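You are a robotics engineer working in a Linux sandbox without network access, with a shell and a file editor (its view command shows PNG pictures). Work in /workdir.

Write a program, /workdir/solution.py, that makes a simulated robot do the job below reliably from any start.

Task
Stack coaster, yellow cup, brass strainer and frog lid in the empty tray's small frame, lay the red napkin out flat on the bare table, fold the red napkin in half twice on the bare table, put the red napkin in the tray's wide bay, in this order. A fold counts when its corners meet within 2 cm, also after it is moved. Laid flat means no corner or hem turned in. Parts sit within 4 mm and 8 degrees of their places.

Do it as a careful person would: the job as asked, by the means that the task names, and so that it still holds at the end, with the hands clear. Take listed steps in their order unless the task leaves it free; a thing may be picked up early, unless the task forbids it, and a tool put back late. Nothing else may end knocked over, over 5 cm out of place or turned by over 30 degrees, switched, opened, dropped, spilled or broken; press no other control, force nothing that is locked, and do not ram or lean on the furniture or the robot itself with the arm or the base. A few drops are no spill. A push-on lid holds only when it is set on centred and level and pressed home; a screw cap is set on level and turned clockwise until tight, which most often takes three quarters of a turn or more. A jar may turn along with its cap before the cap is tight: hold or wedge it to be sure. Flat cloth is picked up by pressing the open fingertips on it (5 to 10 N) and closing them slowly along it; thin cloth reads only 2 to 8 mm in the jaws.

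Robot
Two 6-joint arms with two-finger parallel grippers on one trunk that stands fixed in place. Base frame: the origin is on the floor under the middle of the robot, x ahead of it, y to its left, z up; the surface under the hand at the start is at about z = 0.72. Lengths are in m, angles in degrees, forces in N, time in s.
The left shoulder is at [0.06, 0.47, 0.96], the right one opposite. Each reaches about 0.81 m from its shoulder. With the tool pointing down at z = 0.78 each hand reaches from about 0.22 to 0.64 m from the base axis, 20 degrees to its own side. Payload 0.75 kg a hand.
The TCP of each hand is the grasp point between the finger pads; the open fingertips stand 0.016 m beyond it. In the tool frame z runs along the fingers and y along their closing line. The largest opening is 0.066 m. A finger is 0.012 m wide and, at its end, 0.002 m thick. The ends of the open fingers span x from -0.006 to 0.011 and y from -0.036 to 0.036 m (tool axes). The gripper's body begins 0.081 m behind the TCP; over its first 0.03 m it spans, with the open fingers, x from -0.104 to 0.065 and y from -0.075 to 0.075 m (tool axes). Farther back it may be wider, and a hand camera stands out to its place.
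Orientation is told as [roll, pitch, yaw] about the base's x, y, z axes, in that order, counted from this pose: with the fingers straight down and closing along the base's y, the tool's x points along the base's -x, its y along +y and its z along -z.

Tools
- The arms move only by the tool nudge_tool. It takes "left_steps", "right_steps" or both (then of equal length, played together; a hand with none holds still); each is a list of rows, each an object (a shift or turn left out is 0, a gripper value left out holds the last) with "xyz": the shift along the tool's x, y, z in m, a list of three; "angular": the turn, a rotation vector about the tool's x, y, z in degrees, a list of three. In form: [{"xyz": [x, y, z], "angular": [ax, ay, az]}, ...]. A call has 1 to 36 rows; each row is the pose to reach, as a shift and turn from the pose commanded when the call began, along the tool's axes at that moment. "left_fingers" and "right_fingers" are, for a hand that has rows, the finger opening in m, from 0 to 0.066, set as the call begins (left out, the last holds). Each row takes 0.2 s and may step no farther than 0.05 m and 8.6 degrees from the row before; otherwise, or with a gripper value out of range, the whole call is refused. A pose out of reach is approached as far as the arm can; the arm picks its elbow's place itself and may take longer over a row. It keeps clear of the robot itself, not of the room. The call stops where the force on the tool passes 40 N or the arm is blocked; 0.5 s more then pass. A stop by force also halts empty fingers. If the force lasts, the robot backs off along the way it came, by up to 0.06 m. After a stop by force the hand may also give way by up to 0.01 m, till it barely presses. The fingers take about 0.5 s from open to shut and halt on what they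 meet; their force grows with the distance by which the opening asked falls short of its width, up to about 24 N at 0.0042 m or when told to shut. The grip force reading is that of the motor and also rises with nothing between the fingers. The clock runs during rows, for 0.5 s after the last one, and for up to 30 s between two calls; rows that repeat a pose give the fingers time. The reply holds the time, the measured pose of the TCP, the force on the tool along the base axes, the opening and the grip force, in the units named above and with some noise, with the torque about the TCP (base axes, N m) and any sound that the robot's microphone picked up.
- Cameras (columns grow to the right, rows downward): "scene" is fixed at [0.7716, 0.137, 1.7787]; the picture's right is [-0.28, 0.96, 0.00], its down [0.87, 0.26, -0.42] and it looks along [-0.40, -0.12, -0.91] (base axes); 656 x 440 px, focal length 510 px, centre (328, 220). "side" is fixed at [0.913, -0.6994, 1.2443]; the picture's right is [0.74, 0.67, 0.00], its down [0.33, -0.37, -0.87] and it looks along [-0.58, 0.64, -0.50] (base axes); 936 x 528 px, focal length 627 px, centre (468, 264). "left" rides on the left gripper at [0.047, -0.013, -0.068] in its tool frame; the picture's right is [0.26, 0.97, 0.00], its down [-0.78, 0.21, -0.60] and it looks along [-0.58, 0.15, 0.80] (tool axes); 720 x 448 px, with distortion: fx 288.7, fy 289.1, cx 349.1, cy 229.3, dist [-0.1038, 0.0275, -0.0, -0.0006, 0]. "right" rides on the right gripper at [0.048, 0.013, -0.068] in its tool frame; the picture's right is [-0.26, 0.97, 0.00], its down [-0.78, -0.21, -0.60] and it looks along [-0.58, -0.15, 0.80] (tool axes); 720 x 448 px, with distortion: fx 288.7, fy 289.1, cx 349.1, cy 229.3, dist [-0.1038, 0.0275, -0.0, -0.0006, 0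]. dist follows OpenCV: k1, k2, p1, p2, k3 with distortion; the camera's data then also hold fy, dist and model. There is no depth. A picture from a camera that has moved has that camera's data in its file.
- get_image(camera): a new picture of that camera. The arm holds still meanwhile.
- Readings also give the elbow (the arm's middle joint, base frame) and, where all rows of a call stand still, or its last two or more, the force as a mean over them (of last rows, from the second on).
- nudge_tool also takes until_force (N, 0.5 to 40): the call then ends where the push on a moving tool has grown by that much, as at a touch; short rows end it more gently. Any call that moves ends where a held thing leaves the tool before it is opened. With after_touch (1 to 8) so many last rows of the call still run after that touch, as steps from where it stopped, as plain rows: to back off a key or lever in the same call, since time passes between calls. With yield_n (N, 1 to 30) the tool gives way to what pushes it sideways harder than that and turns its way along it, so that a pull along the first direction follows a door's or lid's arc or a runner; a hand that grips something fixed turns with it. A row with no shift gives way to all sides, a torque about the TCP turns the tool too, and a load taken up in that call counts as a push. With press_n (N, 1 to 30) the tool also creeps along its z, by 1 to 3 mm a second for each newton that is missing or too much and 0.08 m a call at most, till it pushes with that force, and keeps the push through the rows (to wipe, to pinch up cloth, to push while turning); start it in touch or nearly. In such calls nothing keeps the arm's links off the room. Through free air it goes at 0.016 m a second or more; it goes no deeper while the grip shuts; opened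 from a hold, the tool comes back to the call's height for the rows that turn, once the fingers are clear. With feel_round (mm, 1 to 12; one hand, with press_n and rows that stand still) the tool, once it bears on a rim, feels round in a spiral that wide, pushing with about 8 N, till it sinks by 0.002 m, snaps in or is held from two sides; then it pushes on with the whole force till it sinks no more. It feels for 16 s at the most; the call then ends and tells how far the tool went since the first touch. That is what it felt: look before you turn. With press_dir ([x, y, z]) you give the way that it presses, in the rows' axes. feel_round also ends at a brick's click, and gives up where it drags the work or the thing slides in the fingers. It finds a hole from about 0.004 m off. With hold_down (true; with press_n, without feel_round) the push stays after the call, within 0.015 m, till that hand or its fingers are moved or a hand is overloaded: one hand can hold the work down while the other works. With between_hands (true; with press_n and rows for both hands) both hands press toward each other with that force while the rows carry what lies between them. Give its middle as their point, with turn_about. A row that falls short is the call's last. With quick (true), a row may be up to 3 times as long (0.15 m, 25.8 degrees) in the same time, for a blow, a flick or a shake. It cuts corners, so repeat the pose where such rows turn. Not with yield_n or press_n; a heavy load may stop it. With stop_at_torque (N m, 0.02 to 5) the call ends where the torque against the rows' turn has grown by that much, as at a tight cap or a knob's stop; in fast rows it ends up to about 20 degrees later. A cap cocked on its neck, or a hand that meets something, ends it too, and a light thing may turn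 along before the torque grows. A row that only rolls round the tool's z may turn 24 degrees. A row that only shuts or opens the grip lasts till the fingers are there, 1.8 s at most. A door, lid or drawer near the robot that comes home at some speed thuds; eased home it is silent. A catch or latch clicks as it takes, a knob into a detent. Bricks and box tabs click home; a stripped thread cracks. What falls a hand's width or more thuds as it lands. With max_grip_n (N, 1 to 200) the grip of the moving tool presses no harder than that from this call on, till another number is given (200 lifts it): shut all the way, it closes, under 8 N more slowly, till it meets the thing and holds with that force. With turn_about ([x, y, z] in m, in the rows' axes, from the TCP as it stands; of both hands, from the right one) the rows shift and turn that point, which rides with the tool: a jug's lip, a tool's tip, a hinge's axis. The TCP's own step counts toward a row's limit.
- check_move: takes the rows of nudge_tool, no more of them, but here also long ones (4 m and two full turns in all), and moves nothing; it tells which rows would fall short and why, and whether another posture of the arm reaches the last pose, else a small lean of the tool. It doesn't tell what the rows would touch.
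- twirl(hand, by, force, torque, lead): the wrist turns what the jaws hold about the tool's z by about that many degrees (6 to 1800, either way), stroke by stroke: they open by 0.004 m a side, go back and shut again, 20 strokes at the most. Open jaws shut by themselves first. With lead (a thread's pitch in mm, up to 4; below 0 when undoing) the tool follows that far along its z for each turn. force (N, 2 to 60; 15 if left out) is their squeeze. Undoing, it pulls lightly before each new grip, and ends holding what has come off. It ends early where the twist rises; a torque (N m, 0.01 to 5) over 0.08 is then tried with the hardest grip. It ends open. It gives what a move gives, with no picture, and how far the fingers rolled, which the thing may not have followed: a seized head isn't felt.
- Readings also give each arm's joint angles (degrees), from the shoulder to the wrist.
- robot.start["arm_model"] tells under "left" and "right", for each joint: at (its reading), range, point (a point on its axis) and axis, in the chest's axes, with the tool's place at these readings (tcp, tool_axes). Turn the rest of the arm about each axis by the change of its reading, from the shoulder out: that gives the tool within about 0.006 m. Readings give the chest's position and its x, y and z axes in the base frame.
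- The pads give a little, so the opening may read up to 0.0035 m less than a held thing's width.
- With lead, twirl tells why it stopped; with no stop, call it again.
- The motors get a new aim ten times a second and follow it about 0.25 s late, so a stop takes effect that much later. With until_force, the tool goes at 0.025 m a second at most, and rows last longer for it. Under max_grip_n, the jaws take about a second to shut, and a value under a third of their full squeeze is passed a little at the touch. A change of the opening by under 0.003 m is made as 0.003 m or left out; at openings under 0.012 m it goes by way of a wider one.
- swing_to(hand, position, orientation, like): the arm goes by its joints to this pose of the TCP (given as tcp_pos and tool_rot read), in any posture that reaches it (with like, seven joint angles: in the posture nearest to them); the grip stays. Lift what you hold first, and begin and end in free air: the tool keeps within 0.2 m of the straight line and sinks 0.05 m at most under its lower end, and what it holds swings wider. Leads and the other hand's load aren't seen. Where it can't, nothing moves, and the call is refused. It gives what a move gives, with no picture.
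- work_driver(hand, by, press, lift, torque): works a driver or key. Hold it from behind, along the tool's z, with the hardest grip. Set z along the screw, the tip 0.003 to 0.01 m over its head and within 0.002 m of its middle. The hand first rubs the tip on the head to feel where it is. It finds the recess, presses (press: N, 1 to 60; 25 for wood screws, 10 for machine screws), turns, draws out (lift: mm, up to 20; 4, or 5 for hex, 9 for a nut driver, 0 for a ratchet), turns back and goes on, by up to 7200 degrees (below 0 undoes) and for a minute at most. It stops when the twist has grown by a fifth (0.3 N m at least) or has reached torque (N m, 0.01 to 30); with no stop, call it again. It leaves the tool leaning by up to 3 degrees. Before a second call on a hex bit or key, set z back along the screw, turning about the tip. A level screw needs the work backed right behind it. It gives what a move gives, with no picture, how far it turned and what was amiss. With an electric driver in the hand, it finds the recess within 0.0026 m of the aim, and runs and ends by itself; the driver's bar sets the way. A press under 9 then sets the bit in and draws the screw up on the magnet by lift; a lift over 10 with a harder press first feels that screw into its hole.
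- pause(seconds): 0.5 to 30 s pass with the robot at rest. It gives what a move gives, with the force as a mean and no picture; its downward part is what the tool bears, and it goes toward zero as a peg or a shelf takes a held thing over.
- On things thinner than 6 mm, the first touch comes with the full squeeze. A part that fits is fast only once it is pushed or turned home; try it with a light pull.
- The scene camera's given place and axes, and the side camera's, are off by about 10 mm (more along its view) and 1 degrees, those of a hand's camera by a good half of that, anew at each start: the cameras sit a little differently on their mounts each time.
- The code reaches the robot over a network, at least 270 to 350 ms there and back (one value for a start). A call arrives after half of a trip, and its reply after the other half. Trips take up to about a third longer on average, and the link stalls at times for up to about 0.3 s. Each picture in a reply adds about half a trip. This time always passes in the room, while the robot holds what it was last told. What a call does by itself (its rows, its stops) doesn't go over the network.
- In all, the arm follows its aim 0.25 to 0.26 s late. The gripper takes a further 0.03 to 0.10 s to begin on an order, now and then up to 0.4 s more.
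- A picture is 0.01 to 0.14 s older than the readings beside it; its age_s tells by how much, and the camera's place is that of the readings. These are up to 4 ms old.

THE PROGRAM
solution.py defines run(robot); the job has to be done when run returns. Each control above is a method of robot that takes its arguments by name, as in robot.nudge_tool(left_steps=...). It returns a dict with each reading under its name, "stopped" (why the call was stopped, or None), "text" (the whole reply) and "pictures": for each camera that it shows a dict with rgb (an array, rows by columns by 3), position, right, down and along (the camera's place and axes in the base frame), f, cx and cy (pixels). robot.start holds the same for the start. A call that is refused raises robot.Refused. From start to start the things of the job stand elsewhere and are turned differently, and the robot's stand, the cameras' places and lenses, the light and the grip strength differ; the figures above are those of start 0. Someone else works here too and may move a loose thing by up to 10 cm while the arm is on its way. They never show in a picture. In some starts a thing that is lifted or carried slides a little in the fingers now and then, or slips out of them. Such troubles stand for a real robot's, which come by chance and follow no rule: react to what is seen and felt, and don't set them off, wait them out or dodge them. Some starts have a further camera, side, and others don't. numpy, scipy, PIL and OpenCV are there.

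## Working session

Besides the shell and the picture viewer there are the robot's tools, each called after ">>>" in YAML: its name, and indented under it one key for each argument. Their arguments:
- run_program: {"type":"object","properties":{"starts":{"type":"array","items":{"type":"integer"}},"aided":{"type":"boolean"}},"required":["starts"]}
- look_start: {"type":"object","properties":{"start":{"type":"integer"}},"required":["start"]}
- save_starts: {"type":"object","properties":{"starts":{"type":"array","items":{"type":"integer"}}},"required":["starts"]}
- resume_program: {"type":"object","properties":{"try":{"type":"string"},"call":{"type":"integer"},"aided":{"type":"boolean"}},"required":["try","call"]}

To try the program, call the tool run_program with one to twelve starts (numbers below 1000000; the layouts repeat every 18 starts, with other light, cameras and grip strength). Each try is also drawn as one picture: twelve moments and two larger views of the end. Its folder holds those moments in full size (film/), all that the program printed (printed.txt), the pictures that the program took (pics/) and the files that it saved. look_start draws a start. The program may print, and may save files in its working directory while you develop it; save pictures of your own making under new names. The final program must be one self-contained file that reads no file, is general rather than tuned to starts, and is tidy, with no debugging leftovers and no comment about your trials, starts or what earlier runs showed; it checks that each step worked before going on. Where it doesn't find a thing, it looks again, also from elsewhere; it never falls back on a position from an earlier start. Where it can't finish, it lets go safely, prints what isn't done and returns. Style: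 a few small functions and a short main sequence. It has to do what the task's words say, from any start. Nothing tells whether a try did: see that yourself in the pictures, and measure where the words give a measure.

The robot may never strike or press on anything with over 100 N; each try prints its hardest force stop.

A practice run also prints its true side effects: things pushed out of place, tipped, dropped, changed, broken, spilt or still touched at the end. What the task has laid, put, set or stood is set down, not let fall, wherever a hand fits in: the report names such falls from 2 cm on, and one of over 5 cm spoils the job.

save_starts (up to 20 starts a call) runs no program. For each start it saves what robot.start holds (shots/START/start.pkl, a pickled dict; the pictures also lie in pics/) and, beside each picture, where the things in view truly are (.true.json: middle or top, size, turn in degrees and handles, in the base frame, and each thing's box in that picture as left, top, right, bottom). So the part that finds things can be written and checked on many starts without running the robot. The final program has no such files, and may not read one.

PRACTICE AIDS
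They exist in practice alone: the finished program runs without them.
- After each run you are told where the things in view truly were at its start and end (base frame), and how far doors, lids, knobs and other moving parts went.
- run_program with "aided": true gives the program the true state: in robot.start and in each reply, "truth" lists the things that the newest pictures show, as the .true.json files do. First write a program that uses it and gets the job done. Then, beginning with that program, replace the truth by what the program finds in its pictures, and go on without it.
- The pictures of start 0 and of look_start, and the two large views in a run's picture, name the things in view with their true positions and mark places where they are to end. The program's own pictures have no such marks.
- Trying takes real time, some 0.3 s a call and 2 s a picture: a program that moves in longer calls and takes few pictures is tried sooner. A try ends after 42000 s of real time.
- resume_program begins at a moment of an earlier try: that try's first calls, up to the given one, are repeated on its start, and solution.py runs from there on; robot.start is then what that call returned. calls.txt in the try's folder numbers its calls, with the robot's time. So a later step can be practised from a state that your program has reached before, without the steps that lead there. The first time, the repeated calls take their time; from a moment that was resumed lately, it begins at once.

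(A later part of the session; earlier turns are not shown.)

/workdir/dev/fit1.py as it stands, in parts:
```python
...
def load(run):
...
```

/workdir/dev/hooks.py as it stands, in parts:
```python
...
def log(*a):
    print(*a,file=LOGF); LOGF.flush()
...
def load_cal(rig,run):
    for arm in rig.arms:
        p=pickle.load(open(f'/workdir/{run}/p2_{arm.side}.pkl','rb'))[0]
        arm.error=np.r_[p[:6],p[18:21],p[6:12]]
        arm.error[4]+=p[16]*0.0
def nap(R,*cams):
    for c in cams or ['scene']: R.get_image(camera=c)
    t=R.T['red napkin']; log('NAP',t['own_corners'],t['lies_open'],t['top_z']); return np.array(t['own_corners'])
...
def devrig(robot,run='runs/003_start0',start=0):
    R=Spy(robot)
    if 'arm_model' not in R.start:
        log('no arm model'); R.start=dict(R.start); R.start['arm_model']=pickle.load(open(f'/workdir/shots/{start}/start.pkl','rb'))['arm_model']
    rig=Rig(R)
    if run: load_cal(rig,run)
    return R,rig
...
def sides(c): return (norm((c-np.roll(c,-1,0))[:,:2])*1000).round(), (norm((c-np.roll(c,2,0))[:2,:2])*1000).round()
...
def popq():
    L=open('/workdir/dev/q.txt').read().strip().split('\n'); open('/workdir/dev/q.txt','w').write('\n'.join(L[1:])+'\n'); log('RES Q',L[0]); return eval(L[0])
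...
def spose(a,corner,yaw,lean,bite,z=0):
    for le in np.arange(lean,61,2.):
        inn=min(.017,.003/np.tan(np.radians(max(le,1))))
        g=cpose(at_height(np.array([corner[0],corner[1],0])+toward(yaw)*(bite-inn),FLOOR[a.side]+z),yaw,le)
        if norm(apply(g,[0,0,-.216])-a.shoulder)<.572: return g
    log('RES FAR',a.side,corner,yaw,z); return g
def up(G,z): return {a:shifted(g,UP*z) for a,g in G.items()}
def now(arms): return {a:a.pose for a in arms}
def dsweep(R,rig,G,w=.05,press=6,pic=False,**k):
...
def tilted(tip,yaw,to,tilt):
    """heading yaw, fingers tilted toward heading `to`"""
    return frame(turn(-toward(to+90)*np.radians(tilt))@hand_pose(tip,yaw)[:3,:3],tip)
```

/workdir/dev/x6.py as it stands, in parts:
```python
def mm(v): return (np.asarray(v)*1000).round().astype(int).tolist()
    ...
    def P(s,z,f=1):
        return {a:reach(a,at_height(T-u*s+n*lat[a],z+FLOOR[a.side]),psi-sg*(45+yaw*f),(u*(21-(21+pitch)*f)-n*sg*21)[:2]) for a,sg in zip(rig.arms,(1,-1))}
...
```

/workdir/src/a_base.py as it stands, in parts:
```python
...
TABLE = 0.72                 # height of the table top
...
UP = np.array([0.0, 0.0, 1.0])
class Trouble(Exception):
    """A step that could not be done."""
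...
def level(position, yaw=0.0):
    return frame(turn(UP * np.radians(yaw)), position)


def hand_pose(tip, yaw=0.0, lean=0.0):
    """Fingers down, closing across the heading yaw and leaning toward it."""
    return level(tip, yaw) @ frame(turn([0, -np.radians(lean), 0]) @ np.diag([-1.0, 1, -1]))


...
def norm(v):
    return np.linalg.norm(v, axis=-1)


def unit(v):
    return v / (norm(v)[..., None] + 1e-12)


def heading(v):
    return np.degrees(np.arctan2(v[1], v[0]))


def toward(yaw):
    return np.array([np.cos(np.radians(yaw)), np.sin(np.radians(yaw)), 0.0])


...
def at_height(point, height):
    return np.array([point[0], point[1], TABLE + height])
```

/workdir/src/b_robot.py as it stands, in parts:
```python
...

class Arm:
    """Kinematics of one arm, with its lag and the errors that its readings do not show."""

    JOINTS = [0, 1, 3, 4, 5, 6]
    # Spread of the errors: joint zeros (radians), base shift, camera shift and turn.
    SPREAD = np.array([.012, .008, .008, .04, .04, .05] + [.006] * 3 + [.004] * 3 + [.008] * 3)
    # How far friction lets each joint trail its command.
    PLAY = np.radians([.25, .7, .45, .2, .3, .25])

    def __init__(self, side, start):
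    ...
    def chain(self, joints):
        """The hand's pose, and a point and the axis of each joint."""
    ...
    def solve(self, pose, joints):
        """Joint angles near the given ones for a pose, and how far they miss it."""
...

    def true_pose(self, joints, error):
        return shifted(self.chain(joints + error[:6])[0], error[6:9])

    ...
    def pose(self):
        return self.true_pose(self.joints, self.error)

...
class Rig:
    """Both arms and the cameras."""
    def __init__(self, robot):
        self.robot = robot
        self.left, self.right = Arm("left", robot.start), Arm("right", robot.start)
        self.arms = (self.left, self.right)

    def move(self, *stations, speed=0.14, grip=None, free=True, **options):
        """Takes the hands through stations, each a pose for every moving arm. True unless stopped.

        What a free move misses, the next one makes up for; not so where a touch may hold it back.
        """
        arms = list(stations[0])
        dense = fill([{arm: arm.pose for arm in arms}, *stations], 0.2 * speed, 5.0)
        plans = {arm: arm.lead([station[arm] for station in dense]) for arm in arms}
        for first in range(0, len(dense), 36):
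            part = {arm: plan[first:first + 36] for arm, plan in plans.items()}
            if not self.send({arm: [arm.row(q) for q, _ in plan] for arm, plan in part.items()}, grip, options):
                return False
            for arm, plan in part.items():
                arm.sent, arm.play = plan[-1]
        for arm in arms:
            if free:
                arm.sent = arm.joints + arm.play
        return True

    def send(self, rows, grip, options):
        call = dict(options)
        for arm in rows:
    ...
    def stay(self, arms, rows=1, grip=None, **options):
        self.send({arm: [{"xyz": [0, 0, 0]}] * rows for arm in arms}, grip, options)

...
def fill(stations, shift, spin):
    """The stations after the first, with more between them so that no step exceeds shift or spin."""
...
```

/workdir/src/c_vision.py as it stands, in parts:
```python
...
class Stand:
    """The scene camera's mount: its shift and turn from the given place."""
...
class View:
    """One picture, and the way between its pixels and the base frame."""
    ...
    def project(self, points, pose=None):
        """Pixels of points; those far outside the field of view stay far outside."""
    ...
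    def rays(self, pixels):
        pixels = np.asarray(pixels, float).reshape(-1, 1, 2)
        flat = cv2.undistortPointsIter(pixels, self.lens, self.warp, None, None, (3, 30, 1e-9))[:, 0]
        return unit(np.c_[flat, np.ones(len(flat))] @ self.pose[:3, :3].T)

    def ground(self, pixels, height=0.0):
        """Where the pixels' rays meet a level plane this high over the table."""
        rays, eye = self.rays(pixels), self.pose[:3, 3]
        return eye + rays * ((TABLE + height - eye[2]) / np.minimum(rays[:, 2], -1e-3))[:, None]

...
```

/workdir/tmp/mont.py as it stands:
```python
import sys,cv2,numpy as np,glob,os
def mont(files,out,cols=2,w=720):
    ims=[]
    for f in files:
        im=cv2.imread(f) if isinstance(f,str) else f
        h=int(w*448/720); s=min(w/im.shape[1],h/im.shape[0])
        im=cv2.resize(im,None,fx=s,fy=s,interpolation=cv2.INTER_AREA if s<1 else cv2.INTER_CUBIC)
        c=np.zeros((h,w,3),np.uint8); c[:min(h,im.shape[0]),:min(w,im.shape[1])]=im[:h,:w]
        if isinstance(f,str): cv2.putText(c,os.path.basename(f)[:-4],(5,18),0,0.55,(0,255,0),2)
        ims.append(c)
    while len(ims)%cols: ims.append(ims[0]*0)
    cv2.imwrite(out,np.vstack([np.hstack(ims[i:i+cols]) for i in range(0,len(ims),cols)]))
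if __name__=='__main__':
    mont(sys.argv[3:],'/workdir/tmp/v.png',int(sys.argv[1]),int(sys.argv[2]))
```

```bash
cd /workdir && cat dev/hooks.py dev/x6.py build.sh res.sh
```

```text
# ---- dev hooks
import re, pickle, os, time, builtins, traceback
np.set_printoptions(precision=4,suppress=True,linewidth=200)
T0=time.time(); LOGF=open('dev.txt','w')
def log(*a):
    print(*a,file=LOGF); LOGF.flush()
class Spy:
    def __init__(s,robot):
        s.r=robot; s.start=robot.start; s.Refused=robot.Refused; s.n=0; s.T={}; s.last=robot.start; s.see(robot.start); s.pics=[]
    def see(s,r):
        for t in r.get('truth',[]) or []: s.T[t['name']]=t
    def nudge_tool(s,**k):
        s.n+=1; r=s.r.nudge_tool(**k); s.see(r); s.last=r
        hs=[h for h in ('left','right') if h+'_steps' in k]
        log(f"#{s.n} t={r['t']} rt={time.time()-T0:.0f}",len(k[hs[0]+'_steps']),{a:b for a,b in k.items() if 'steps' not in a},*[f"{h[0]}:{r[h+'_tcp_pos']}{r[h+'_tool_rot']} F{r[h+'_force']} w{r[h+'_grip_width']}" for h in hs],r['stopped'] or '',[l for l in r['text'].split('\n') if not re.match(r't:|(left|right)_(tcp_pos|tool_rot|force|torque|grip_width|grip_force|joint angles|elbow):|chest |stops so|\w+ joints allow',l)] or '')
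        return r
    def get_image(s,**k):
        s.n+=1; r=s.r.get_image(**k); s.see(r); log(f'#{s.n} pic',k)
        s.pics.append((s.n,k['camera'],{a:b for a,b in s.last.items() if a not in('pictures','arm_model')},{a:b for a,b in r['pictures'][k['camera']].items() if a!='rgb'},r.get('truth')))
        return r
    def __getattr__(s,a):
        def f(**k):
            s.n+=1; r=getattr(s.r,a)(**k); log(f'#{s.n}',a,r['text'][:300] if a=='check_move' else ''); return r
        return f
def load_cal(rig,run):
    for arm in rig.arms:
        p=pickle.load(open(f'/workdir/{run}/p2_{arm.side}.pkl','rb'))[0]
        arm.error=np.r_[p[:6],p[18:21],p[6:12]]
        arm.error[4]+=p[16]*0.0
def nap(R,*cams):
    for c in cams or ['scene']: R.get_image(camera=c)
    t=R.T['red napkin']; log('NAP',t['own_corners'],t['lies_open'],t['top_z']); return np.array(t['own_corners'])
JL=[]
_move=Rig.move
def _spy_move(self,*st,**k):
    pre={a:(a.joints.copy(),a.play.copy()) for a in st[0]}; ok=_move(self,*st,**k)
    for a,g in st[-1].items():
        log('   miss',a.side[0],((a.tip-g[:3,3])*1000).round(1))
        JL.append((a.side,pre[a],a.sent.copy(),a.play.copy(),a.joints.copy(),k,ok))
    pickle.dump(JL,open('joints.pkl','wb')); return ok
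Rig.move=_spy_move
def devrig(robot,run='runs/003_start0',start=0):
    R=Spy(robot)
    if 'arm_model' not in R.start:
        log('no arm model'); R.start=dict(R.start); R.start['arm_model']=pickle.load(open(f'/workdir/shots/{start}/start.pkl','rb'))['arm_model']
    rig=Rig(R)
    if run: load_cal(rig,run)
    return R,rig
def diag(c,i):
    d=unit(unit((c[i-1]-c[i])*[1,1,0])+unit((c[(i+1)%4]-c[i])*[1,1,0])); return d
def sides(c): return (norm((c-np.roll(c,-1,0))[:,:2])*1000).round(), (norm((c-np.roll(c,2,0))[:2,:2])*1000).round()
def hview(R,arm): return View(R.get_image(camera=arm.side)['pictures'][arm.side],arm)
def redpts(v,h=.002):
    t=tints(v.rgb); m=((t[...,0]-t[...,1]>.22)&(v.rgb[...,0]>50)&(t[...,1]<.08)).astype(np.uint8); m=cv2.morphologyEx(m,cv2.MORPH_OPEN,np.ones((3,3)))
    cs=cv2.findContours(m,cv2.RETR_EXTERNAL,cv2.CHAIN_APPROX_NONE)[0]
    return v.ground(max(cs,key=cv2.contourArea)[:,0],h)
def popq():
    L=open('/workdir/dev/q.txt').read().strip().split('\n'); open('/workdir/dev/q.txt','w').write('\n'.join(L[1:])+'\n'); log('RES Q',L[0]); return eval(L[0])
EDGE=.011; FLOOR={'left':.0005,'right':.005}
def cpose(p,yaw,lean):
    g=hand_pose(np.zeros(3),yaw,lean); return shifted(g,np.array(p)-apply(g,[EDGE,0,0]))
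def spose(a,corner,yaw,lean,bite,z=0):
    for le in np.arange(lean,61,2.):
        inn=min(.017,.003/np.tan(np.radians(max(le,1))))
        g=cpose(at_height(np.array([corner[0],corner[1],0])+toward(yaw)*(bite-inn),FLOOR[a.side]+z),yaw,le)
        if norm(apply(g,[0,0,-.216])-a.shoulder)<.572: return g
    log('RES FAR',a.side,corner,yaw,z); return g
def up(G,z): return {a:shifted(g,UP*z) for a,g in G.items()}
def now(arms): return {a:a.pose for a in arms}
def dsweep(R,rig,G,w=.05,press=6,pic=False,**k):
    rig.move(up(G,.06),up(G,.02),grip=w); rig.move(up(G,-.001),speed=.05,free=False)
    for a,g in G.items():
        d0=(a.tip-g[:3,3])*1000
        rig.press(a,press,3); d1=(a.tip-g[:3,3])*1000
        if pic: R.get_image(camera=a.side)
        rig.press(a,press,2,0)
        log('RES sweep',a.side,d0.round(),d1.round(),((a.tip-g[:3,3])*1000).round(),'w',a.width)
        if pic: R.get_image(camera=a.side)
    return all(a.width>.0006 for a in G)
def pair(rig,mid,psi,half,z,lean,bite=.023,spread=45):
    """poses that put the held corners at mid +- half across heading psi"""
    mid=np.array([mid[0],mid[1],0]); le=lean if np.ndim(lean) else (lean,lean)
    return {a:spose(a,mid+s*half*toward(psi+90),psi-s*spread,l,bite,z) for a,s,l in zip(rig.arms,(1,-1),le)}
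def seecorner(R,a,guess,yaw,h=.004,r=.05):
    P=redpts(hview(R,a),h); P=P[norm((P-guess)[:,:2])<r]; p=P[np.argmin(P@toward(yaw))]; log('RES see',a.side,((p-guess)*1000).round()[:2]); return p
def scenepts(R):
    return redpts(View(R.get_image(camera='scene')['pictures']['scene'],Stand()))
def span(rig): return norm(rig.left.tip-rig.right.tip)
def rpose(a,p,yaw,lean):
    """nearest pose in reach"""
    best=None
    for dy in (0,10,-10,20,-20,30,-30,40,-40):
        for le in np.arange(lean,50,3.):
            g=hand_pose(p,yaw+dy,le)
            if norm(apply(g,[0,0,-.216])-a.shoulder)<.57:
                cost=abs(dy)+1.2*(le-lean)
                if best is None or cost<best[0]: best=(cost,g)
                break
    if best is None: log('RES FAR',a.side,p); return g
    return best[1]
def tips(rig,mid,psi,half,z,lean,spread=45):
    return {a:rpose(a,at_height(np.array([*mid[:2],0])+s*half*toward(psi+90),z+FLOOR[a.side]),psi-s*spread,lean) for a,s in zip(rig.arms,(1,-1))}
def spread4(c): return (max(norm(a-b) for a in c for b in c)*1000).round(), ((c-c.mean(0))*1000).round().tolist()
def tilted(tip,yaw,to,tilt):
    """heading yaw, fingers tilted toward heading `to`"""
    return frame(turn(-toward(to+90)*np.radians(tilt))@hand_pose(tip,yaw)[:3,:3],tip)
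def mm(v): return (np.asarray(v)*1000).round().astype(int).tolist()
def loc(v,psi): return mm(np.asarray(v)@level([0,0,0],psi)[:3,:3])
def f1a(R,rig,mid=(.385,.035),psi=-40,far=(.14,.085),**k):
    L,A=rig.arms; c=nap(R)
    if not dsweep(R,rig,{L:spose(L,c[1],-45,10,.023),A:spose(A,c[2],45,10,.023)}): raise Trouble
    H=.121; rig.move(tips(rig,[.32,0],0,.116,.04,10))
    mid=np.array([*mid,0]); P=lambda s,z:tips(rig,mid+toward(psi)*s,psi,H,z,10)
    rig.move(tips(rig,[.33,0],0,H,.18,10),tips(rig,[.34,.02],psi/2,H,.29,10),P(-.06,.28),free=False)
    rig.move(P(-.04,.225),P(.02,.20),P(*far),speed=.1,free=False); nap(R,'side'); log('RES f1a',R.n)
def f1b(R,rig,over=0,lat=0,H=.121,**k):
    L,A=rig.arms; c=nap(R); mid=(c[0]+c[3])/2*[1,1,0]; psi=heading(c[0]-c[3])-90; mid=mid-toward(psi+90)*lat
    P=lambda s,z:tips(rig,mid+toward(psi)*s,psi,H,z,10)
    rig.move(P(.08-over,.075),P(.03-over,.04),speed=.08,free=False); rig.move(P(.014-over,.014),speed=.04,free=False)
    rig.stay(rig.arms,1,.045); rig.move(up(now(rig.arms),.05),speed=.08); c=nap(R,'side')
    log('RES f1',R.n,'L',loc(c[1]-c[0],psi),'R',loc(c[2]-c[3],psi),sides(c)[0])
def f2a(R,rig,bite=.024,w=.064,dyaw=0,side=0,mid2=(.33,0),**k):
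    L,A=rig.arms; c=nap(R); D=c[3]; psi=heading(c[0]-c[3]); M=D+toward(psi-90)*.135
    G={L:spose(L,D,psi-45,30,.022),A:spose(A,M,psi+45,30,.022)}
    rig.move(up(G,.10),up(G,.05),grip=w); R.get_image(camera='left'); M=seecorner(R,A,M,psi+45)
    G={L:spose(L,D+toward(psi+45)*side,psi-45+dyaw,30,bite),A:spose(A,M,psi+45,30,.024)}
    if not dsweep(R,rig,G,w): raise Trouble
    c=nap(R,'left'); log('RES tips T,B in hand',mm(c[2]-L.tip),mm(c[3]-L.tip))
    H=span(rig)/2+.001; rig.move(up(now(rig.arms),.04)); m=(L.tip+A.tip)/2; mid=np.array([*mid2,0])
    rig.move(tips(rig,m+toward(psi)*.04,psi,H,.18,30),tips(rig,[.34,-.01],psi/2,H,.29,30),tips(rig,mid-toward(0)*.05,0,H,.28,30),free=False)
    c=nap(R,'side'); log('RES hang',R.n,'H',round(H,4),'free T-B',mm(c[1]-c[0]),'held T-B',mm(c[2]-c[3]))
def f2b(R,rig,mid2=(.33,0),far2=((.14,.085),(.17,.07),(.20,.06)),back=.014,zrel=.02,**k):
    L,A=rig.arms; H=span(rig)/2; mid=np.array([*mid2,0]); P=lambda s,z:tips(rig,mid+toward(0)*s,0,H,z,30)
    rig.move(P(-.04,.225),P(.02,.20),speed=.1,free=False)
    for f in far2:
        rig.move(P(*f),speed=.1,free=False); c=nap(R); log('RES far',f,'B',mm(c[0]),'T-B',mm(c[1]-c[0]))
    R.get_image(camera='side'); mid=(c[0]+c[1])/2*[1,1,0]-toward(90)*(H+.012)
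    rig.move(P(.08,.08),P(.03,.045),speed=.08,free=False); rig.move(P(back,zrel),speed=.04,free=False); log('RES held',spread4(nap(R)))
    rig.stay(rig.arms,1,.05); rig.move(up(now(rig.arms),.05),speed=.08); c=nap(R,'left','side'); log('RES f2',R.n,spread4(c))
def reach(a,p,yaw,want=(0,0),top=44):
    """pose with heading yaw, tilt vector nearest to want (deg, toward +x,+y) that is in reach"""
    best=None
    for tx in np.arange(-top,top+1,2.):
        for ty in np.arange(-top,top+1,2.):
            t=np.hypot(tx,ty)
            if t>top: continue
            d=np.array([tx,ty,0])/max(t,1e-9)*np.sin(np.radians(t))-UP*np.cos(np.radians(t))
            cost=np.hypot(tx-want[0],ty-want[1])+3000*max(0,norm(p-.216*d-a.shoulder)-.568)
            if best is None or cost<best[0]: best=(cost,tx,ty)
    return tilted(p,yaw,heading(best[1:]),np.hypot(*best[1:]))
def g2a(R,rig,bite=.024,w=.064,**k):
    L,A=rig.arms; c=nap(R); D=c[3]; psi=heading(c[0]-c[3]); M=D+toward(psi-90)*.135
    G={L:spose(L,D,psi-45,30,.022),A:spose(A,M,psi+45,30,.022)}
    rig.move(up(G,.10),up(G,.05),grip=w); M=seecorner(R,A,M,psi+45)
    G={L:spose(L,D,psi-45,30,bite),A:spose(A,M,psi+45,30,.024)}
    if not dsweep(R,rig,G,w): raise Trouble
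    c=nap(R); log('RES tips T,B in hand',mm(c[2]-L.tip),mm(c[3]-L.tip),'span',span(rig))
    S=now(rig.arms); rig.move(up(S,.02),{a:shifted(g,toward(psi)*.03+UP*.055) for a,g in S.items()},{a:shifted(g,toward(psi)*.085+UP*.085) for a,g in S.items()},speed=.08,free=False)
    nap(R,'side'); log('RES g2a',R.n,'psi',psi,'D',D,'len',norm(c[0]-D),'tips',L.tip,A.tip)
def g2b(R,rig,psi=45,yaw=0,zrel=.04,short=.05,pitch=20,wipe=0,zw=.012,op=.045,wide=0,**k):
    L,A=rig.arms; c=nap(R); T=(c[0]+c[1])/2*[1,1,0]; u=toward(psi); n=toward(psi+90)
    lat={a:(a.tip-T)@n+s*wide for a,s in zip(rig.arms,(1,-1))}
    def P(s,z,f=1):
        return {a:reach(a,at_height(T-u*s+n*lat[a],z+FLOOR[a.side]),psi-sg*(45+yaw*f),(u*(21-(21+pitch)*f)-n*sg*21)[:2]) for a,sg in zip(rig.arms,(1,-1))}
    rig.move(P(.115,.085,.5),P(short+.02,max(.06,zrel+.01),1),speed=.08,free=False); rig.move(P(short,zrel),speed=.04,free=False)
    c=nap(R,'side'); E=lambda c:[loc(c[i]-at_height(T,0),psi) for i in range(4)]; log('RES held',E(c))
    rig.stay(rig.arms,1,op); c=nap(R,'side'); log('RES open',E(c))
    if wipe:
        rig.move(P(short+wipe,zw+.01),P(short+wipe,zw),speed=.08,free=False); rig.move(P(0,zw),speed=.06,free=False)
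    rig.move(up(now(rig.arms),.06),speed=.08); c=nap(R,'left','side'); log('RES f2',R.n,E(c),spread4(c)[0])
def rolled(a,low,h,tilt,w,cam=1):
    """lower fingertip at low, pointing toward heading h"""
    v=toward(h)*np.cos(np.radians(tilt))+UP*np.sin(np.radians(tilt))
    return tilted(np.array(low)+v*(w/2+.002),h+90*cam,h,tilt)
def scoop(R,rig,a,edge,h,tilt=50,w=.03,cam=1,out=.015,deep=.025,force=4,pics=True):
    P=lambda d,z=0:rolled(a,at_height(np.array([*edge[:2],0])+toward(h)*d,FLOOR[a.side]+z),h,tilt,w,cam)
    rig.move({a:P(-out,.06)},{a:P(-out,.02)},grip=w); rig.move({a:P(-out,.003)},speed=.05); rig.settle({a:P(-out,.003)},tries=1)
    rig.press(a,force,3); log('RES touch',a.side,mm(a.tip-P(-out)[:3,3]))
    if pics: R.get_image(camera=a.side)
    rig.move({a:shifted(a.pose,toward(h)*(out+deep))},speed=.04,free=False,press_n=force,press_dir=(-a.pose[2,:3]).tolist()); log('RES slid',mm(a.tip-P(deep)[:3,3]))
    if pics: R.get_image(camera=a.side)
    rig.stay([a],1,0); log('RES shut',a.width)
    if pics: R.get_image(camera=a.side)
def s1(R,rig,tilt=50,hd=-90,along=.02,**k):
    L,A=rig.arms; c=nap(R); D=c[3]; psi=heading(c[0]-c[3]); u=toward(psi)
    rig.move(up(now(rig.arms),.05),{L:hand_pose([.30,.05,.88],0,20),A:hand_pose([.30,-.2,.88],90,10)})
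    scoop(R,rig,L,D+u*along,psi+hd,tilt,cam=1); c=nap(R,'side'); log('RES D',mm(c[2]-D),mm(c[3]-D))
    rig.move(up(now([L]),.04)); c=nap(R,'side'); log('RES D up',mm(c[2]-D),mm(c[3]-D))
def s2(R,rig,tilt=45,hd=60,along=.03,**k):
    L,A=rig.arms; c=nap(R); D=c[3]; psi=heading(c[0]-c[3]); u=toward(psi); M=np.array([.357,-.13,.722])
    rig.move(up(now(rig.arms),.05),{L:hand_pose([.30,.15,.88],0,20),A:hand_pose([.30,-.2,.88],90,10)})
    scoop(R,rig,A,M+u*along,psi+hd,tilt,w=.04,cam=-1); c=nap(R,'side')
    rig.move(up(now([A]),.05)); c=nap(R,'side','left'); log('RES D',mm(c[2]-D),mm(c[3]-D))
def h2a(R,rig,**k):
    L,A=rig.arms; c=nap(R); D=c[3]; psi=heading(c[0]-c[3]); M=D+toward(psi-90)*.135
    G={A:spose(A,M,psi+45,30,.022)}; rig.move(up(now(rig.arms),.04))
    rig.move({L:rolled(L,at_height(D-toward(psi-45)*.03,.06),psi-45,45,.04,-1),A:up(G,.06)[A]},grip=.05); M=seecorner(R,A,M,psi+45)
    G={A:spose(A,M,psi+45,30,.02)}
    if not dsweep(R,rig,G,.055): raise Trouble
    log('RES h2a',R.n,psi,D,M,A.tip)
def h2b(R,rig,zs=(.05,.08,.11,.14),**k):
    L,A=rig.arms; c=nap(R); D=c[3]; psi=51; g=A.pose; n=toward(psi+90); u=toward(psi)
    rig.move({L:rolled(L,at_height(D-toward(psi-45)*.02-n*.02,.02),psi-45,45,.04,-1)},grip=.04)
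    for z in zs:
        rig.move({A:shifted(g,UP*z+n*(.125-np.sqrt(max(.125**2-z*z,.06**2)))+u*z*.15)},speed=.08); c=nap(R,'left','side'); log('RES z',z,loc(c[2]-D,psi),loc(c[3]-D,psi),'free',loc(c[0]-D,psi),loc(c[1]-D,psi))
def k2a(R,rig,tilt=35,deep=.004,along=.018,wM=.03,**k):
    L,A=rig.arms; c=nap(R); D=c[3]; psi=heading(c[0]-c[3]); u=toward(psi); n=toward(psi+90); M=np.array([.365,-.115,0])
    P=lambda d,z:rolled(A,at_height(M+u*along+n*d,FLOOR['right']+z),psi+90,tilt,wM,-1)
    rig.move(up(now(rig.arms),.04)); rig.move({L:rolled(L,at_height(D-u*.03-n*.04,.06),psi-45,45,.03,-1),A:P(-.012,.06)},grip=wM)
    rig.move({A:P(-.012,.02)},{A:P(-.012,.001)},speed=.06); rig.settle({A:P(-.012,.001)},tries=1); R.get_image(camera='right')
    rig.move({A:P(deep,.001)},speed=.04); R.get_image(camera='right'); rig.stay([A],1,0); c2=nap(R,'right'); log('RES pinch',A.width,'T-B',loc(c[2]-c[3],psi),loc(c2[2]-c2[3],psi))
    rig.move({A:shifted(A.pose,UP*.04+n*.006)},speed=.06); c2=nap(R,'left','side'); log('RES k2a',R.n,loc(c2[2]-D,psi),loc(c2[3]-D,psi),'tip',loc(A.tip-D,psi))
def k2b(R,rig,psi=51,enter=.07,ins=.022,stop=.018,wD=.034,hd=-45,tiltD=45,**k):
    L,A=rig.arms; c=nap(R); D=c[3]*[1,1,0]; u=toward(psi); n=toward(psi+90)
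    P=lambda s,t,z=.001:rolled(L,at_height(D+u*s-n*t,FLOOR['left']+z),psi+hd,tiltD,wD,-1)
    rig.move({L:P(-.02,enter-.01,.02)},{L:P(-.015,enter-.005)},grip=wD,speed=.08); rig.settle({L:P(-.015,enter-.005)},tries=1); R.get_image(camera='left')
    rig.move({L:P(ins,enter)},speed=.05); R.get_image(camera='left')
    rig.move({L:P(ins,stop+.015)},{L:P(ins-.008,stop)},speed=.04); c2=nap(R,'left'); log('RES slid',loc(c2[2]-D,psi),loc(c2[3]-D,psi))
    rig.stay([L],1,0); c2=nap(R,'left','side'); log('RES k2b',R.n,L.width,'in hand',loc(c2[2]-L.tip,psi),loc(c2[3]-L.tip,psi),'tips',loc(L.tip-D,psi),loc(A.tip-D,psi))
def run(robot):
    R,rig=devrig(robot); q=popq()
    for s in q['do'].split(): globals()[s](R,rig,**q)
#!/bin/sh
# usage: build.sh [dev main]; without argument: the final program
cd /workdir
if [ -n "$1" ]; then cat src/*.py dev/hooks.py "$@" > solution.py; else cat src/*.py > solution.py; fi
python3 -m py_compile solution.py && wc -l solution.py
#!/bin/sh
# res.sh N [pattern of pics] [n pics per run] [cols] [width]: results of the last N runs
cd /workdir; f=""
for r in $(ls -d runs/* | tail -$1); do echo $r; grep -E "^RES|Error|Trouble" $r/dev.txt $r/printed.txt -h | cut -c1-220; f="$f $(ls $r/pics/*.png | grep -E "${2:-side|left|right}" | tail -${3:-3})"; done
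python3 tmp/mont.py ${4:-3} ${5:-480} $f
```

```bash
cd /workdir && head -3 runs/060_start0/dev.txt runs/061_start0/dev.txt | cut -c1-200; cat > tmp/plat.py <<'E'
import pickle,sys,numpy as np
exec(open('src/a_base.py').read()); exec(open('src/b_robot.py').read()); exec(open('src/c_vision.py').read())
np.set_printoptions(precision=3,suppress=True)
s=pickle.load(open('shots/0/start.pkl','rb'))
V={k:View(s['pictures'][k],Stand()) for k in ('scene','side')}
def tri(obs):
    A=np.zeros((3,3));b=np.zeros(3)
    for k,p in obs:
        d=V[k].rays([p])[0];M=np.eye(3)-np.outer(d,d);A+=M;b+=M@V[k].pose[:3,3]
    x=np.linalg.solve(A,b);return x,[V[k].project(x)-p for k,p in obs]
print(tri([('side',(33,312)),('scene',(111,83))]))
for h in (.06,.08,.1,.12): print(h,V['scene'].ground([(111,83),(636,205)],h),V['side'].ground([(33,312)],h))
print(s['arm_model']['left'])
import json
print([t for t in json.load(open('shots/0/pics/000_scene.true.json'))['things'] if 'napkin' in t['name']])
E
python3 tmp/plat.py; ls shots/0/pics
```

```text
==> runs/060_start0/dev.txt <==
RES Q dict(do='g2b',psi=49,yaw=0,zrel=.018,short=.02,wipe=.04,zw=.016,op=.03,wide=.006)
#1 pic {'camera': 'scene'}
NAP [[0.443, 0.174, 0.721], [0.436, 0.167, 0.721], [0.326, 0.039, 0.815], [0.334, 0.04, 0.8]] 0.31 0.826

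==> runs/061_start0/dev.txt <==
RES Q dict(do='g2b',psi=49,yaw=60,zrel=.018,short=.02,wipe=0,op=.04,wide=.008,pitch=25)
#1 pic {'camera': 'scene'}
NAP [[0.443, 0.174, 0.721], [0.436, 0.167, 0.721], [0.326, 0.039, 0.815], [0.334, 0.04, 0.8]] 0.31 0.826
(array([ 0.144, -0.586,  0.829]), [array([7.426, 3.862]), array([-2.045, -3.386])])
0.06 [[ 0.119 -0.614  0.78 ]
 [ 0.1    0.642  0.78 ]] [[ 0.036 -0.577  0.78 ]]
0.08 [[ 0.132 -0.599  0.8  ]
 [ 0.113  0.632  0.8  ]] [[ 0.073 -0.582  0.8  ]]
0.1 [[ 0.145 -0.584  0.82 ]
 [ 0.127  0.622  0.82 ]] [[ 0.111 -0.587  0.82 ]]
0.12 [[ 0.158 -0.569  0.84 ]
 [ 0.14   0.612  0.84 ]] [[ 0.149 -0.592  0.84 ]]
{'at': [44.61, 23.66, 0.0, 78.32, 0.06, 78.89, 44.29], 'range': [[-175.0, 175.0], [-104.0, 70.0], [0.0, 0.0], [2.0, 178.0], [-175.0, 175.0], [-105.0, 126.0], [-175.0, 175.0]], 'point': [[0.06, 0.47, -0.0481], [0.06, 0.47, 0.0], [0.06, 0.47, 0.0], [0.1845, 0.3471, 0.2509], [0.3238, 0.2097, 0.2094], [0.3934, 0.141, 0.1886], [0.3922, 0.1421, 0.0839]], 'axis': [[0.0, 0.0, -1.0], [0.7023, 0.7119, 0.0], [0.0, 0.0, 0.0], [0.7023, 0.7119, 0.0], [-0.6964, 0.687, 0.2076], [0.7021, 0.712, -0.001], [0.0115, -0.01, 0.9999]], 'slides': [False, False, False, False, False, False, False], 'tcp': [0.3912, 0.143, -0.0111], 'tool_axes': [[-0.9999, 0.0045, 0.0108], [0.0046, 0.9999, 0.0099], [-0.0107, 0.01, -0.9999]]}
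[{'name': 'red napkin', 'centre': [0.399, -0.296, 0.738], 'corners': [[0.481, -0.365, 0.725], [0.466, -0.215, 0.73], [0.32, -0.225, 0.735], [0.323, -0.365, 0.748]], 'top_z': 0.766, 'own_corners': [[0.318, -0.228, 0.749], [0.323, -0.365, 0.748], [0.481, -0.365, 0.725], [0.466, -0.215, 0.73]], 'lies_open': 0.31, 'box': [167, 176, 246, 249]}]
000_left.json
000_left.png
000_left.true.json
000_right.json
000_right.png
000_right.true.json
000_scene.json
000_scene.png
000_scene.true.json
000_side.json
000_side.png
000_side.true.json
```

View /workdir/start0/pics/000_scene.png

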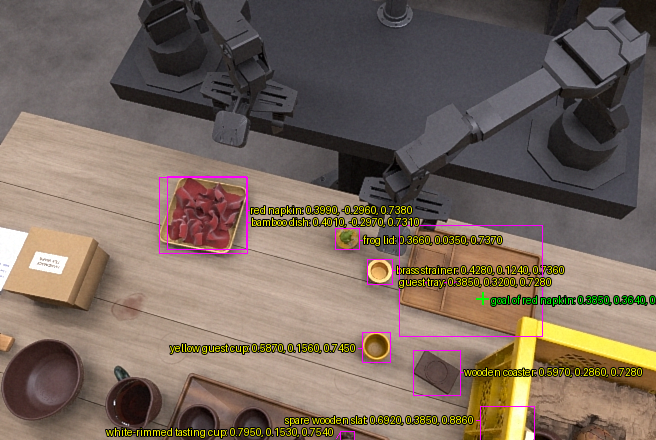

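```bash
cd /workdir
python3 - <<'E'
import re
s=open('src/b_robot.py').read()
s=s.replace('''    def true_pose(self, joints, error):''','''    def posture(self, poses):
        """For a stack of hand poses: elbows, wrists, and the wrist's swing, bend and roll in degrees."""
        fingers = poses[:, :3, 2]
        wrist = poses[:, :3, 3] - 0.216 * fingers
        span = norm(wrist - self.shoulder)[:, None]
        out = (wrist - self.shoulder) / span
        hinge = unit(np.cross(UP, out))
        along = (span ** 2 + 0.306 ** 2 - 0.3 ** 2) / (2 * span)
        elbow = self.shoulder + out * along + np.cross(out, hinge) * np.sqrt(np.maximum(0.306 ** 2 - along ** 2, 0))
        fore = unit(wrist - elbow)
        axis = unit(np.cross(fore, fingers))
        swing = np.arctan2(dot(np.cross(hinge, axis), fore), dot(hinge, axis))
        roll = np.arctan2(dot(np.cross(axis, poses[:, :3, 1]), fingers), dot(axis, poses[:, :3, 1]))
        return elbow, wrist, np.degrees([swing, np.arccos(np.clip(dot(fore, fingers), -1, 1)), roll]).T

    def true_pose(self, joints, error):''')
open('src/b_robot.py','w').write(s)
s=open('src/a_base.py').read()
s=s.replace('''def unit(v):''','''def dot(a, b):
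    return np.sum(a * b, axis=-1)


def unit(v):''')
open('src/a_base.py','w').write(s)
E
cat > tmp/t.py <<'E'
import pickle,sys,numpy as np
exec(open('src/a_base.py').read()); exec(open('src/b_robot.py').read())
np.set_printoptions(precision=1,suppress=True)
s=pickle.load(open('shots/0/start.pkl','rb'))
for side in ('left','right'):
    a=Arm(side,s); rng=np.random.default_rng(0)
    for k in range(4):
        q=a.joints+rng.normal(size=6)*[.3,.2,.2,.9,.3,1]; P,pts,ax=a.chain(q); e,w,ang=a.posture(P[None])
        print(np.degrees(q[3:]),ang[0],(e[0]-pts[2])*1000,(w[0]-pts[4])*1000)
E
python3 tmp/t.py; python3 - <<'E'
import json
for t in json.load(open('/workdir/shots/0/pics/000_scene.true.json'))['things']: print({k:v for k,v in t.items() if k!='box' and 'corners' not in k})
E
```

```text
[ 5.4 69.7 65. ] [ -5.4  69.7 -65.1] [-0.   0.1  0.2] [-0.   0.   0.3]
[-65.2  68.2  46.6] [ 65.3  68.2 -46.8] [-0.1  0.1  0.3] [-0.3  0.   0.1]
[-37.7  69.5  26.2] [ 37.8  69.5 -26.3] [-0.2  0.   0.3] [-0.2 -0.2  0.2]
[70.5 67.5 64.4] [-70.4  67.5 -64.5] [0.1 0.1 0.2] [0.1 0.2 0.2]
[ 5.4 83.3 71.7] [ 5.3 83.3 71.7] [ 0.  -0.   0.2] [0.  0.1 0.2]
[-65.3  81.8  53.3] [-65.3  81.8  53.4] [-0.1 -0.   0.2] [-0.2  0.1  0. ]
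[-37.8  83.1  32.8] [-37.8  83.1  32.9] [-0.1  0.   0.2] [-0.1  0.2  0.1]
[70.4 81.1 71.1] [70.4 81.1 71.1] [ 0.1 -0.   0.2] [ 0.2 -0.   0.1]
{'name': 'wooden coaster', 'centre': [0.597, 0.286, 0.728], 'size': [0.054, 0.08, 0.017], 'yaw': 164.0, 'tilt': 0, 'foot_top_z': [0.72, 0.737]}
{'name': 'yellow guest cup', 'centre': [0.587, 0.156, 0.745], 'size': [0.055, 0.055, 0.05], 'yaw': 103.0, 'tilt': 0, 'foot_top_z': [0.72, 0.77]}
{'name': 'brass strainer', 'centre': [0.428, 0.124, 0.736], 'size': [0.052, 0.052, 0.032], 'yaw': 94.0, 'tilt': 0, 'foot_top_z': [0.72, 0.752]}
{'name': 'frog lid', 'centre': [0.366, 0.035, 0.737], 'size': [0.052, 0.052, 0.035], 'yaw': -45.0, 'tilt': 0, 'foot_top_z': [0.72, 0.755]}
{'name': 'red napkin', 'centre': [0.399, -0.296, 0.738], 'top_z': 0.766, 'lies_open': 0.31}
{'name': 'bare table', 'top': [0.493, 0.04, 0.72], 'size': [0.58, 0.476], 'yaw': -90.0}
{'name': "tray's wide bay", 'top': [0.385, 0.364, 0.726], 'size': [0.178, 0.176], 'yaw': -90.0}
{'name': 'guest tray', 'centre': [0.385, 0.32, 0.728], 'size': [0.28, 0.19, 0.016], 'yaw': -90.0, 'tilt': 0, 'foot_top_z': [0.72, 0.736]}
{'name': 'bamboo dish', 'centre': [0.401, -0.297, 0.731], 'size': [0.17, 0.17, 0.022], 'yaw': -86.0, 'tilt': 0, 'foot_top_z': [0.72, 0.742]}
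{'name': 'spare wooden slat', 'centre': [0.692, 0.385, 0.886], 'size': [0.011, 0.07, 0.27], 'yaw': -90.0, 'tilt': 15, 'foot_top_z': [0.746, 1.025]}
{'name': 'white-rimmed tasting cup', 'centre': [0.795, 0.153, 0.754], 'size': [0.081, 0.069, 0.052], 'yaw': -160.0, 'tilt': 0, 'foot_top_z': [0.728, 0.78]}
```

```bash
cd /workdir && cat > src/b2_room.py <<'E'


# ---------------------------------------------------------------- keeping clear

def hand_balls():
    """Balls that enclose a hand, fingers first: x, y, z and radius in its frame, and the side it opens to."""
    fingers = [(0, side * r / 2, -back, r, side) for back, r in ((.03, .009), (.055, .015), (.08, .021))
               for side in (-1, 1)]
    rail = [(x, y, -.11, .017, 0) for x in (-.015, .015) for y in (-.06, -.03, 0, .03, .06)]
    camera = [(x, y, -.093, .016, 0) for x in (.04, .053) for y in (-.012, .012)]
    rest = [(-.05, 0, -.125, .025, 0), (-.085, 0, -.125, .028, 0), (-.085, 0, -.15, .025, 0),
            (0, 0, -.15, .04, 0), (0, 0, -.19, .04, 0)]
    return np.array(fingers + rail + camera + rest)


class Room:
    """What the arms must keep clear of, and how far poses fail to."""

    BALLS = hand_balls()
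    RADII = np.r_[BALLS[:, 3], [.04] * 5]
    MARGIN = 0.007

    def __init__(self):
        self.boxes = {}
        self.put("platform", [-.04, 0, .81], [.2, .62, .035])

    def put(self, name, middle, half, yaw=0.0):
        self.boxes[name] = (level(middle, yaw), np.array(half))

    def arm_strain(self, arm, poses, width):
        """For a stack of poses: the centres of the arm's balls, and by how much each limit is passed."""
        elbow, wrist, angles = arm.posture(poses)
        local = self.BALLS[:, :3] + np.outer(self.BALLS[:, 4], [0, width / 2, 0])
        hand = np.einsum("nij,kj->nki", poses[:, :3, :3], local) + poses[:, None, :3, 3]
        balls = np.hstack([hand, wrist[:, None] + (elbow - wrist)[:, None] * np.linspace(0, 1, 5)[:, None]])
        span = norm(wrist - arm.shoulder)[:, None]
        over = [span - 0.57, 0.2 - span, (np.abs(angles) - [150, 118, 165]) / 500, (18 - angles[:, 1:2]) / 500,
                (TABLE + self.MARGIN + self.RADII - balls[..., 2])[:, 6:]]
        for pose, half in self.boxes.values():
            beyond = np.abs((balls - pose[:3, 3]) @ pose[:3, :3]) - half
            over.append(self.RADII + self.MARGIN - norm(np.maximum(beyond, 0)) - np.minimum(beyond.max(-1), 0))
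        return balls, np.hstack(over)

    def strain(self, poses, widths):
        """By how much each limit is passed, for stacks of poses of one or both arms."""
        parts = [self.arm_strain(arm, poses[arm], widths[arm]) for arm in poses]
        over = [part[1] for part in parts]
        if len(parts) == 2:
            apart = norm(parts[0][0][:, :, None] - parts[1][0][:, None]) - self.RADII - self.RADII[:, None]
            over.append(1.5 * self.MARGIN - apart.min(-1))
        return np.maximum(np.hstack(over), 0)

    def ease(self, goals, widths, give, change=None):
        """Poses near the goals that pass no limit, the change that leads to them and the strain left.

        give tells, for each arm that may yield, how readily it does: the shift, then the turns
        about its heading, its closing line and the vertical.
        """
        scale = np.concatenate([np.r_[[g[0]] * 3, np.radians(g[1:])] for g in give.values()])
        last = np.zeros(len(scale)) if change is None else change
        change, probes = last, np.vstack([np.zeros(len(scale)), np.eye(len(scale)) * 0.01])

        def varied(changes):
            poses = {arm: np.repeat(goal[None], len(changes), 0) for arm, goal in goals.items()}
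            for arm, part in zip(give, np.split(changes * scale, len(give), 1)):
                axes = level([0, 0, 0], heading(goals[arm][:3, 1]) - 90)[:3, :3]
                tilt, spin = (Rotation.from_rotvec(part[:, 3:] * share @ axes.T) for share in ([1, 1, 0], [0, 0, 1]))
                poses[arm][:, :3, :3] = (spin * tilt).as_matrix() @ goals[arm][:3, :3]
                poses[arm][:, :3, 3] += part[:, :3]
            return poses

        for count in range(30):
            over = self.strain(varied(change + probes), widths) / 0.001
            slope = (over[1:] - over[0]) / 0.01
            step = np.linalg.solve(slope @ slope.T + np.eye(len(scale)), -slope @ over[0] - change + 0.5 * last)
            if norm(step) < 0.01:
                break
            change = change + step / max(1, norm(step) / (0.5 * 0.85 ** count))
        poses = varied(change[None])
        return {arm: poses[arm][0] for arm in give}, change, self.strain(poses, widths).max()
E
git init -q 2>/dev/null; mv src/b2_room.py src/b1_room.py; mv src/b_robot.py src/b2_robot.py; ls src; cat > tmp/lib.py <<'E'
import pickle,sys,json,glob,time
for f in sorted(glob.glob('/workdir/src/*.py')): exec(compile(open(f).read(),f,'exec'))
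np.set_printoptions(precision=3,suppress=True,linewidth=200)
def truth(n):
    T={}
    for f in glob.glob(f'/workdir/shots/{n}/pics/*.true.json'):
        for t in json.load(open(f))['things']: T[t['name']]=t
    return T
def startof(n): return pickle.load(open(f'/workdir/shots/{n}/start.pkl','rb'))
def furnish(room,T):
    t=np.array(T['guest tray']['centre']); d=T['bamboo dish']
    room.put('tray',t,[.095,.14,.008]); room.put('stack',[t[0],t[1]-.0915,.775],[.026,.026,.055])
    room.put('dish',d['centre'],[.086,.086,.011],d['yaw']); room.put('crate',[t[0]+.115+.2,t[1]+.04+.2,.875],[.2,.2,.155])
E
cat > tmp/t.py <<'E'
exec(open('/workdir/tmp/lib.py').read())
s=startof(0); L,A=Arm('left',s),Arm('right',s); room=Room(); furnish(room,truth(0)); W={L:.01,A:.01}
def show(P):
    z=P[:3,2]; return f"hd {heading(P[:3,1])-90:.0f} tilt {np.degrees(np.arccos(-z[2])):.0f}->{heading(z):.0f}"
for psi,mid in ((-65,(.41,.09)),(-80,(.43,.10)),(-90,(.43,.10))):
  ch=None; t0=time.time()
  for s_,z in ((-.06,.28),(-.04,.225),(.02,.2),(.14,.085),(.08,.075),(.03,.04),(.014,.014)):
    G={a:hand_pose(at_height(np.array([*mid,0])+toward(psi)*s_+sg*.121*toward(psi+90),z),psi-sg*45,10) for a,sg in ((L,1),(A,-1))}
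    P,ch,st=room.ease(G,W,{L:(0,15,20,15),A:(0,15,20,15)},ch); print(psi,s_,show(P[L]),'|',show(P[A]),round(st*1000,1))
  print(time.time()-t0)
E
python3 tmp/t.py
```

```text
a_base.py
b1_room.py
b2_robot.py
c_vision.py
-65 -0.06 hd -110 tilt 10->-110 | hd -13 tilt 26->41 0.4
-65 -0.04 hd -110 tilt 10->-110 | hd -16 tilt 18->29 0.5
-65 0.02 hd -108 tilt 15->-83 | hd -18 tilt 13->12 0.5
-65 0.14 hd -98 tilt 37->-61 | hd -19 tilt 11->-2 0.4
-65 0.08 hd -105 tilt 23->-73 | hd -20 tilt 10->-11 0.1
-65 0.03 hd -108 tilt 16->-85 | hd -20 tilt 10->-15 0.0
-65 0.014 hd -109 tilt 13->-95 | hd -20 tilt 10->-18 0.0
0.22823357582092285
-80 -0.06 hd -122 tilt 16->-67 | hd -39 tilt 36->66 0.4
-80 -0.04 hd -122 tilt 14->-75 | hd -37 tilt 26->62 0.3
-80 0.02 hd -119 tilt 21->-65 | hd -35 tilt 14->40 0.3
-80 0.14 hd -111 tilt 41->-57 | hd -35 tilt 9->9 0.3
-80 0.08 hd -117 tilt 28->-65 | hd -35 tilt 9->-14 0.3
-80 0.03 hd -120 tilt 19->-77 | hd -34 tilt 8->-8 0.2
-80 0.014 hd -121 tilt 16->-80 | hd -34 tilt 9->17 0.3
0.30695438385009766
-90 -0.06 hd -134 tilt 19->-50 | hd -58 tilt 42->72 0.5
-90 -0.04 hd -134 tilt 16->-55 | hd -53 tilt 32->72 0.3
-90 0.02 hd -133 tilt 22->-51 | hd -48 tilt 16->60 0.3
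-90 0.14 hd -128 tilt 40->-54 | hd -46 tilt 8->24 0.3
-90 0.08 hd -130 tilt 28->-59 | hd -45 tilt 7->-15 0.2
-90 0.03 hd -131 tilt 19->-65 | hd -45 tilt 8->28 0.3
-90 0.014 hd -132 tilt 16->-65 | hd -45 tilt 11->50 0.3
0.3046133518218994
```

```bash
cd /workdir && python3 - <<'E'
s=open('src/b2_robot.py').read()
s=s.replace('''        self.arms = (self.left, self.right)

''','''        self.arms = (self.left, self.right)
        self.room = Room()

    def ease(self, stations, give, grip=None, alone=False):
        """The stations, changed so as to keep clear and in reach, and the worst strain that is left."""
        eased, change, worst = [], None, 0.0
        widths = {arm: arm.width if grip is None or arm not in stations[0] else grip for arm in self.arms}
        for goals in stations:
            others = {} if alone else {arm: arm.pose for arm in self.arms}
            poses, change, strain = self.room.ease({**others, **goals}, widths, {arm: give for arm in goals}, change)
            eased.append(poses)
            worst = max(worst, strain)
        return eased, worst

    def steer(self, *stations, give=HELD, **options):
        """A move on which the hands turn aside as far as they must."""
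        way = fill([{arm: arm.pose for arm in stations[0]}, *stations], 0.04, 12)
        way, strain = self.ease(way, give, options.get("grip"))
        if strain > Room.MARGIN:
            raise Trouble("no clear way for the arms")
        return self.move(*way, **options)

''')
s=s.replace('''class Arm:
''','''# How readily a hand yields, as Room.ease takes it.
FREE = (0.01, 15, 15, 15)    # empty, in the air
HELD = (0, 15, 20, 15)       # with cloth in its fingers
LEVEL = (0, 0, 15, 4)        # both fingertips at one height


class Arm:
''',1)
open('src/b2_robot.py','w').write(s)
s=open('dev/hooks.py').read()
s=s.replace('''    if run: load_cal(rig,run)
''','''    if run: load_cal(rig,run)
    import glob,json
    T={t['name']:t for f in glob.glob(f'/workdir/shots/{start}/pics/*.true.json') for t in json.load(open(f))['things']}
    t=np.array(T['guest tray']['centre']); d=T['bamboo dish']; room=rig.room
    room.put('tray',t,[.095,.14,.008]); room.put('stack',[t[0],t[1]-.0915,.775],[.026,.026,.055])
    room.put('dish',d['centre'],[.086,.086,.011],d['yaw']); room.put('crate',[t[0]+.115+.2,t[1]+.04+.2,.875],[.2,.2,.155])
''')
s+='''def mm(v): return (np.asarray(v)*1000).round().astype(int).tolist()
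def loc(v,psi): return mm(np.asarray(v)@level([0,0,0],psi)[:3,:3])
def show(P):
    z=P[:3,2]; return f"hd{heading(P[:3,1])-90:.0f} t{np.degrees(np.arccos(-z[2])):.0f}>{heading(z):.0f}"
_ease=Rig.ease
def _spy_ease(self,st,*a,**k):
    e,w=_ease(self,st,*a,**k); log('RES STRAIN' if w>.003 else '   ease',round(w*1000,1),[show(p) for p in e[-1].values()]); return e,w
Rig.ease=_spy_ease
def rolled(a,low,h,tilt,w,cam=1):
    """lower fingertip at low, pointing toward heading h"""
    v=toward(h)*np.cos(np.radians(tilt))+UP*np.sin(np.radians(tilt))
    return tilted(np.array(low)+v*(w/2+.002),h+90*cam,h,tilt)
'''
open('dev/hooks.py','w').write(s)
E
cat > dev/x7.py <<'E'
def grips(rig,mid,psi,half,z,lean=10,spread=45):
    return {a:hand_pose(at_height(np.array([*mid[:2],0])+s*half*toward(psi+90),z+FLOOR[a.side]),psi-s*spread,lean) for a,s in zip(rig.arms,(1,-1))}
def f1a(R,rig,mid=(.435,.09),psi1=-85,far=(.14,.085),**k):
    L,A=rig.arms; c=nap(R); psi=psi1
    if not dsweep(R,rig,{L:spose(L,c[1],-45,10,.023),A:spose(A,c[2],45,10,.023)}): raise Trouble
    H=.121; rig.steer(grips(rig,[.32,0],0,.116,.04))
    mid=np.array([*mid,0]); P=lambda s,z:grips(rig,mid+toward(psi)*s,psi,H,z)
    rig.steer(grips(rig,[.33,0],0,H,.18),grips(rig,[.35,0],psi/6,H,.29),*[grips(rig,[.35+.07*f,.1*f*f],psi*f,H,.29) for f in (.33,.5,.67,.83)],P(-.06,.28),free=False)
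    rig.steer(P(-.04,.225),P(.02,.20),P(*far),speed=.1,free=False); nap(R,'side'); log('RES f1a',R.n)
def f1b(R,rig,over=0.002,lat=0,H=.121,**k):
    L,A=rig.arms; c=nap(R); mid=(c[0]+c[3])/2*[1,1,0]; psi=heading(c[0]-c[3])-90; mid=mid-toward(psi+90)*lat
    P=lambda s,z:grips(rig,mid+toward(psi)*s,psi,H,z)
    rig.steer(P(.08-over,.075),P(.03-over,.04),speed=.08,free=False); rig.steer(P(.014-over,.014),speed=.04,free=False)
    rig.stay(rig.arms,1,.045); rig.steer(up(now(rig.arms),.05),speed=.08); c=nap(R,'side')
    log('RES f1',R.n,'L',loc(c[1]-c[0],psi),'R',loc(c[2]-c[3],psi),sides(c)[0],c[0],c[3])
def run(robot):
    R,rig=devrig(robot); q=popq()
    for s in q['do'].split(): globals()[s](R,rig,**q)
E
echo "dict(do='f1a f1b')" > dev/q.txt; ./build.sh dev/x7.py
```

```text
573 solution.py
```

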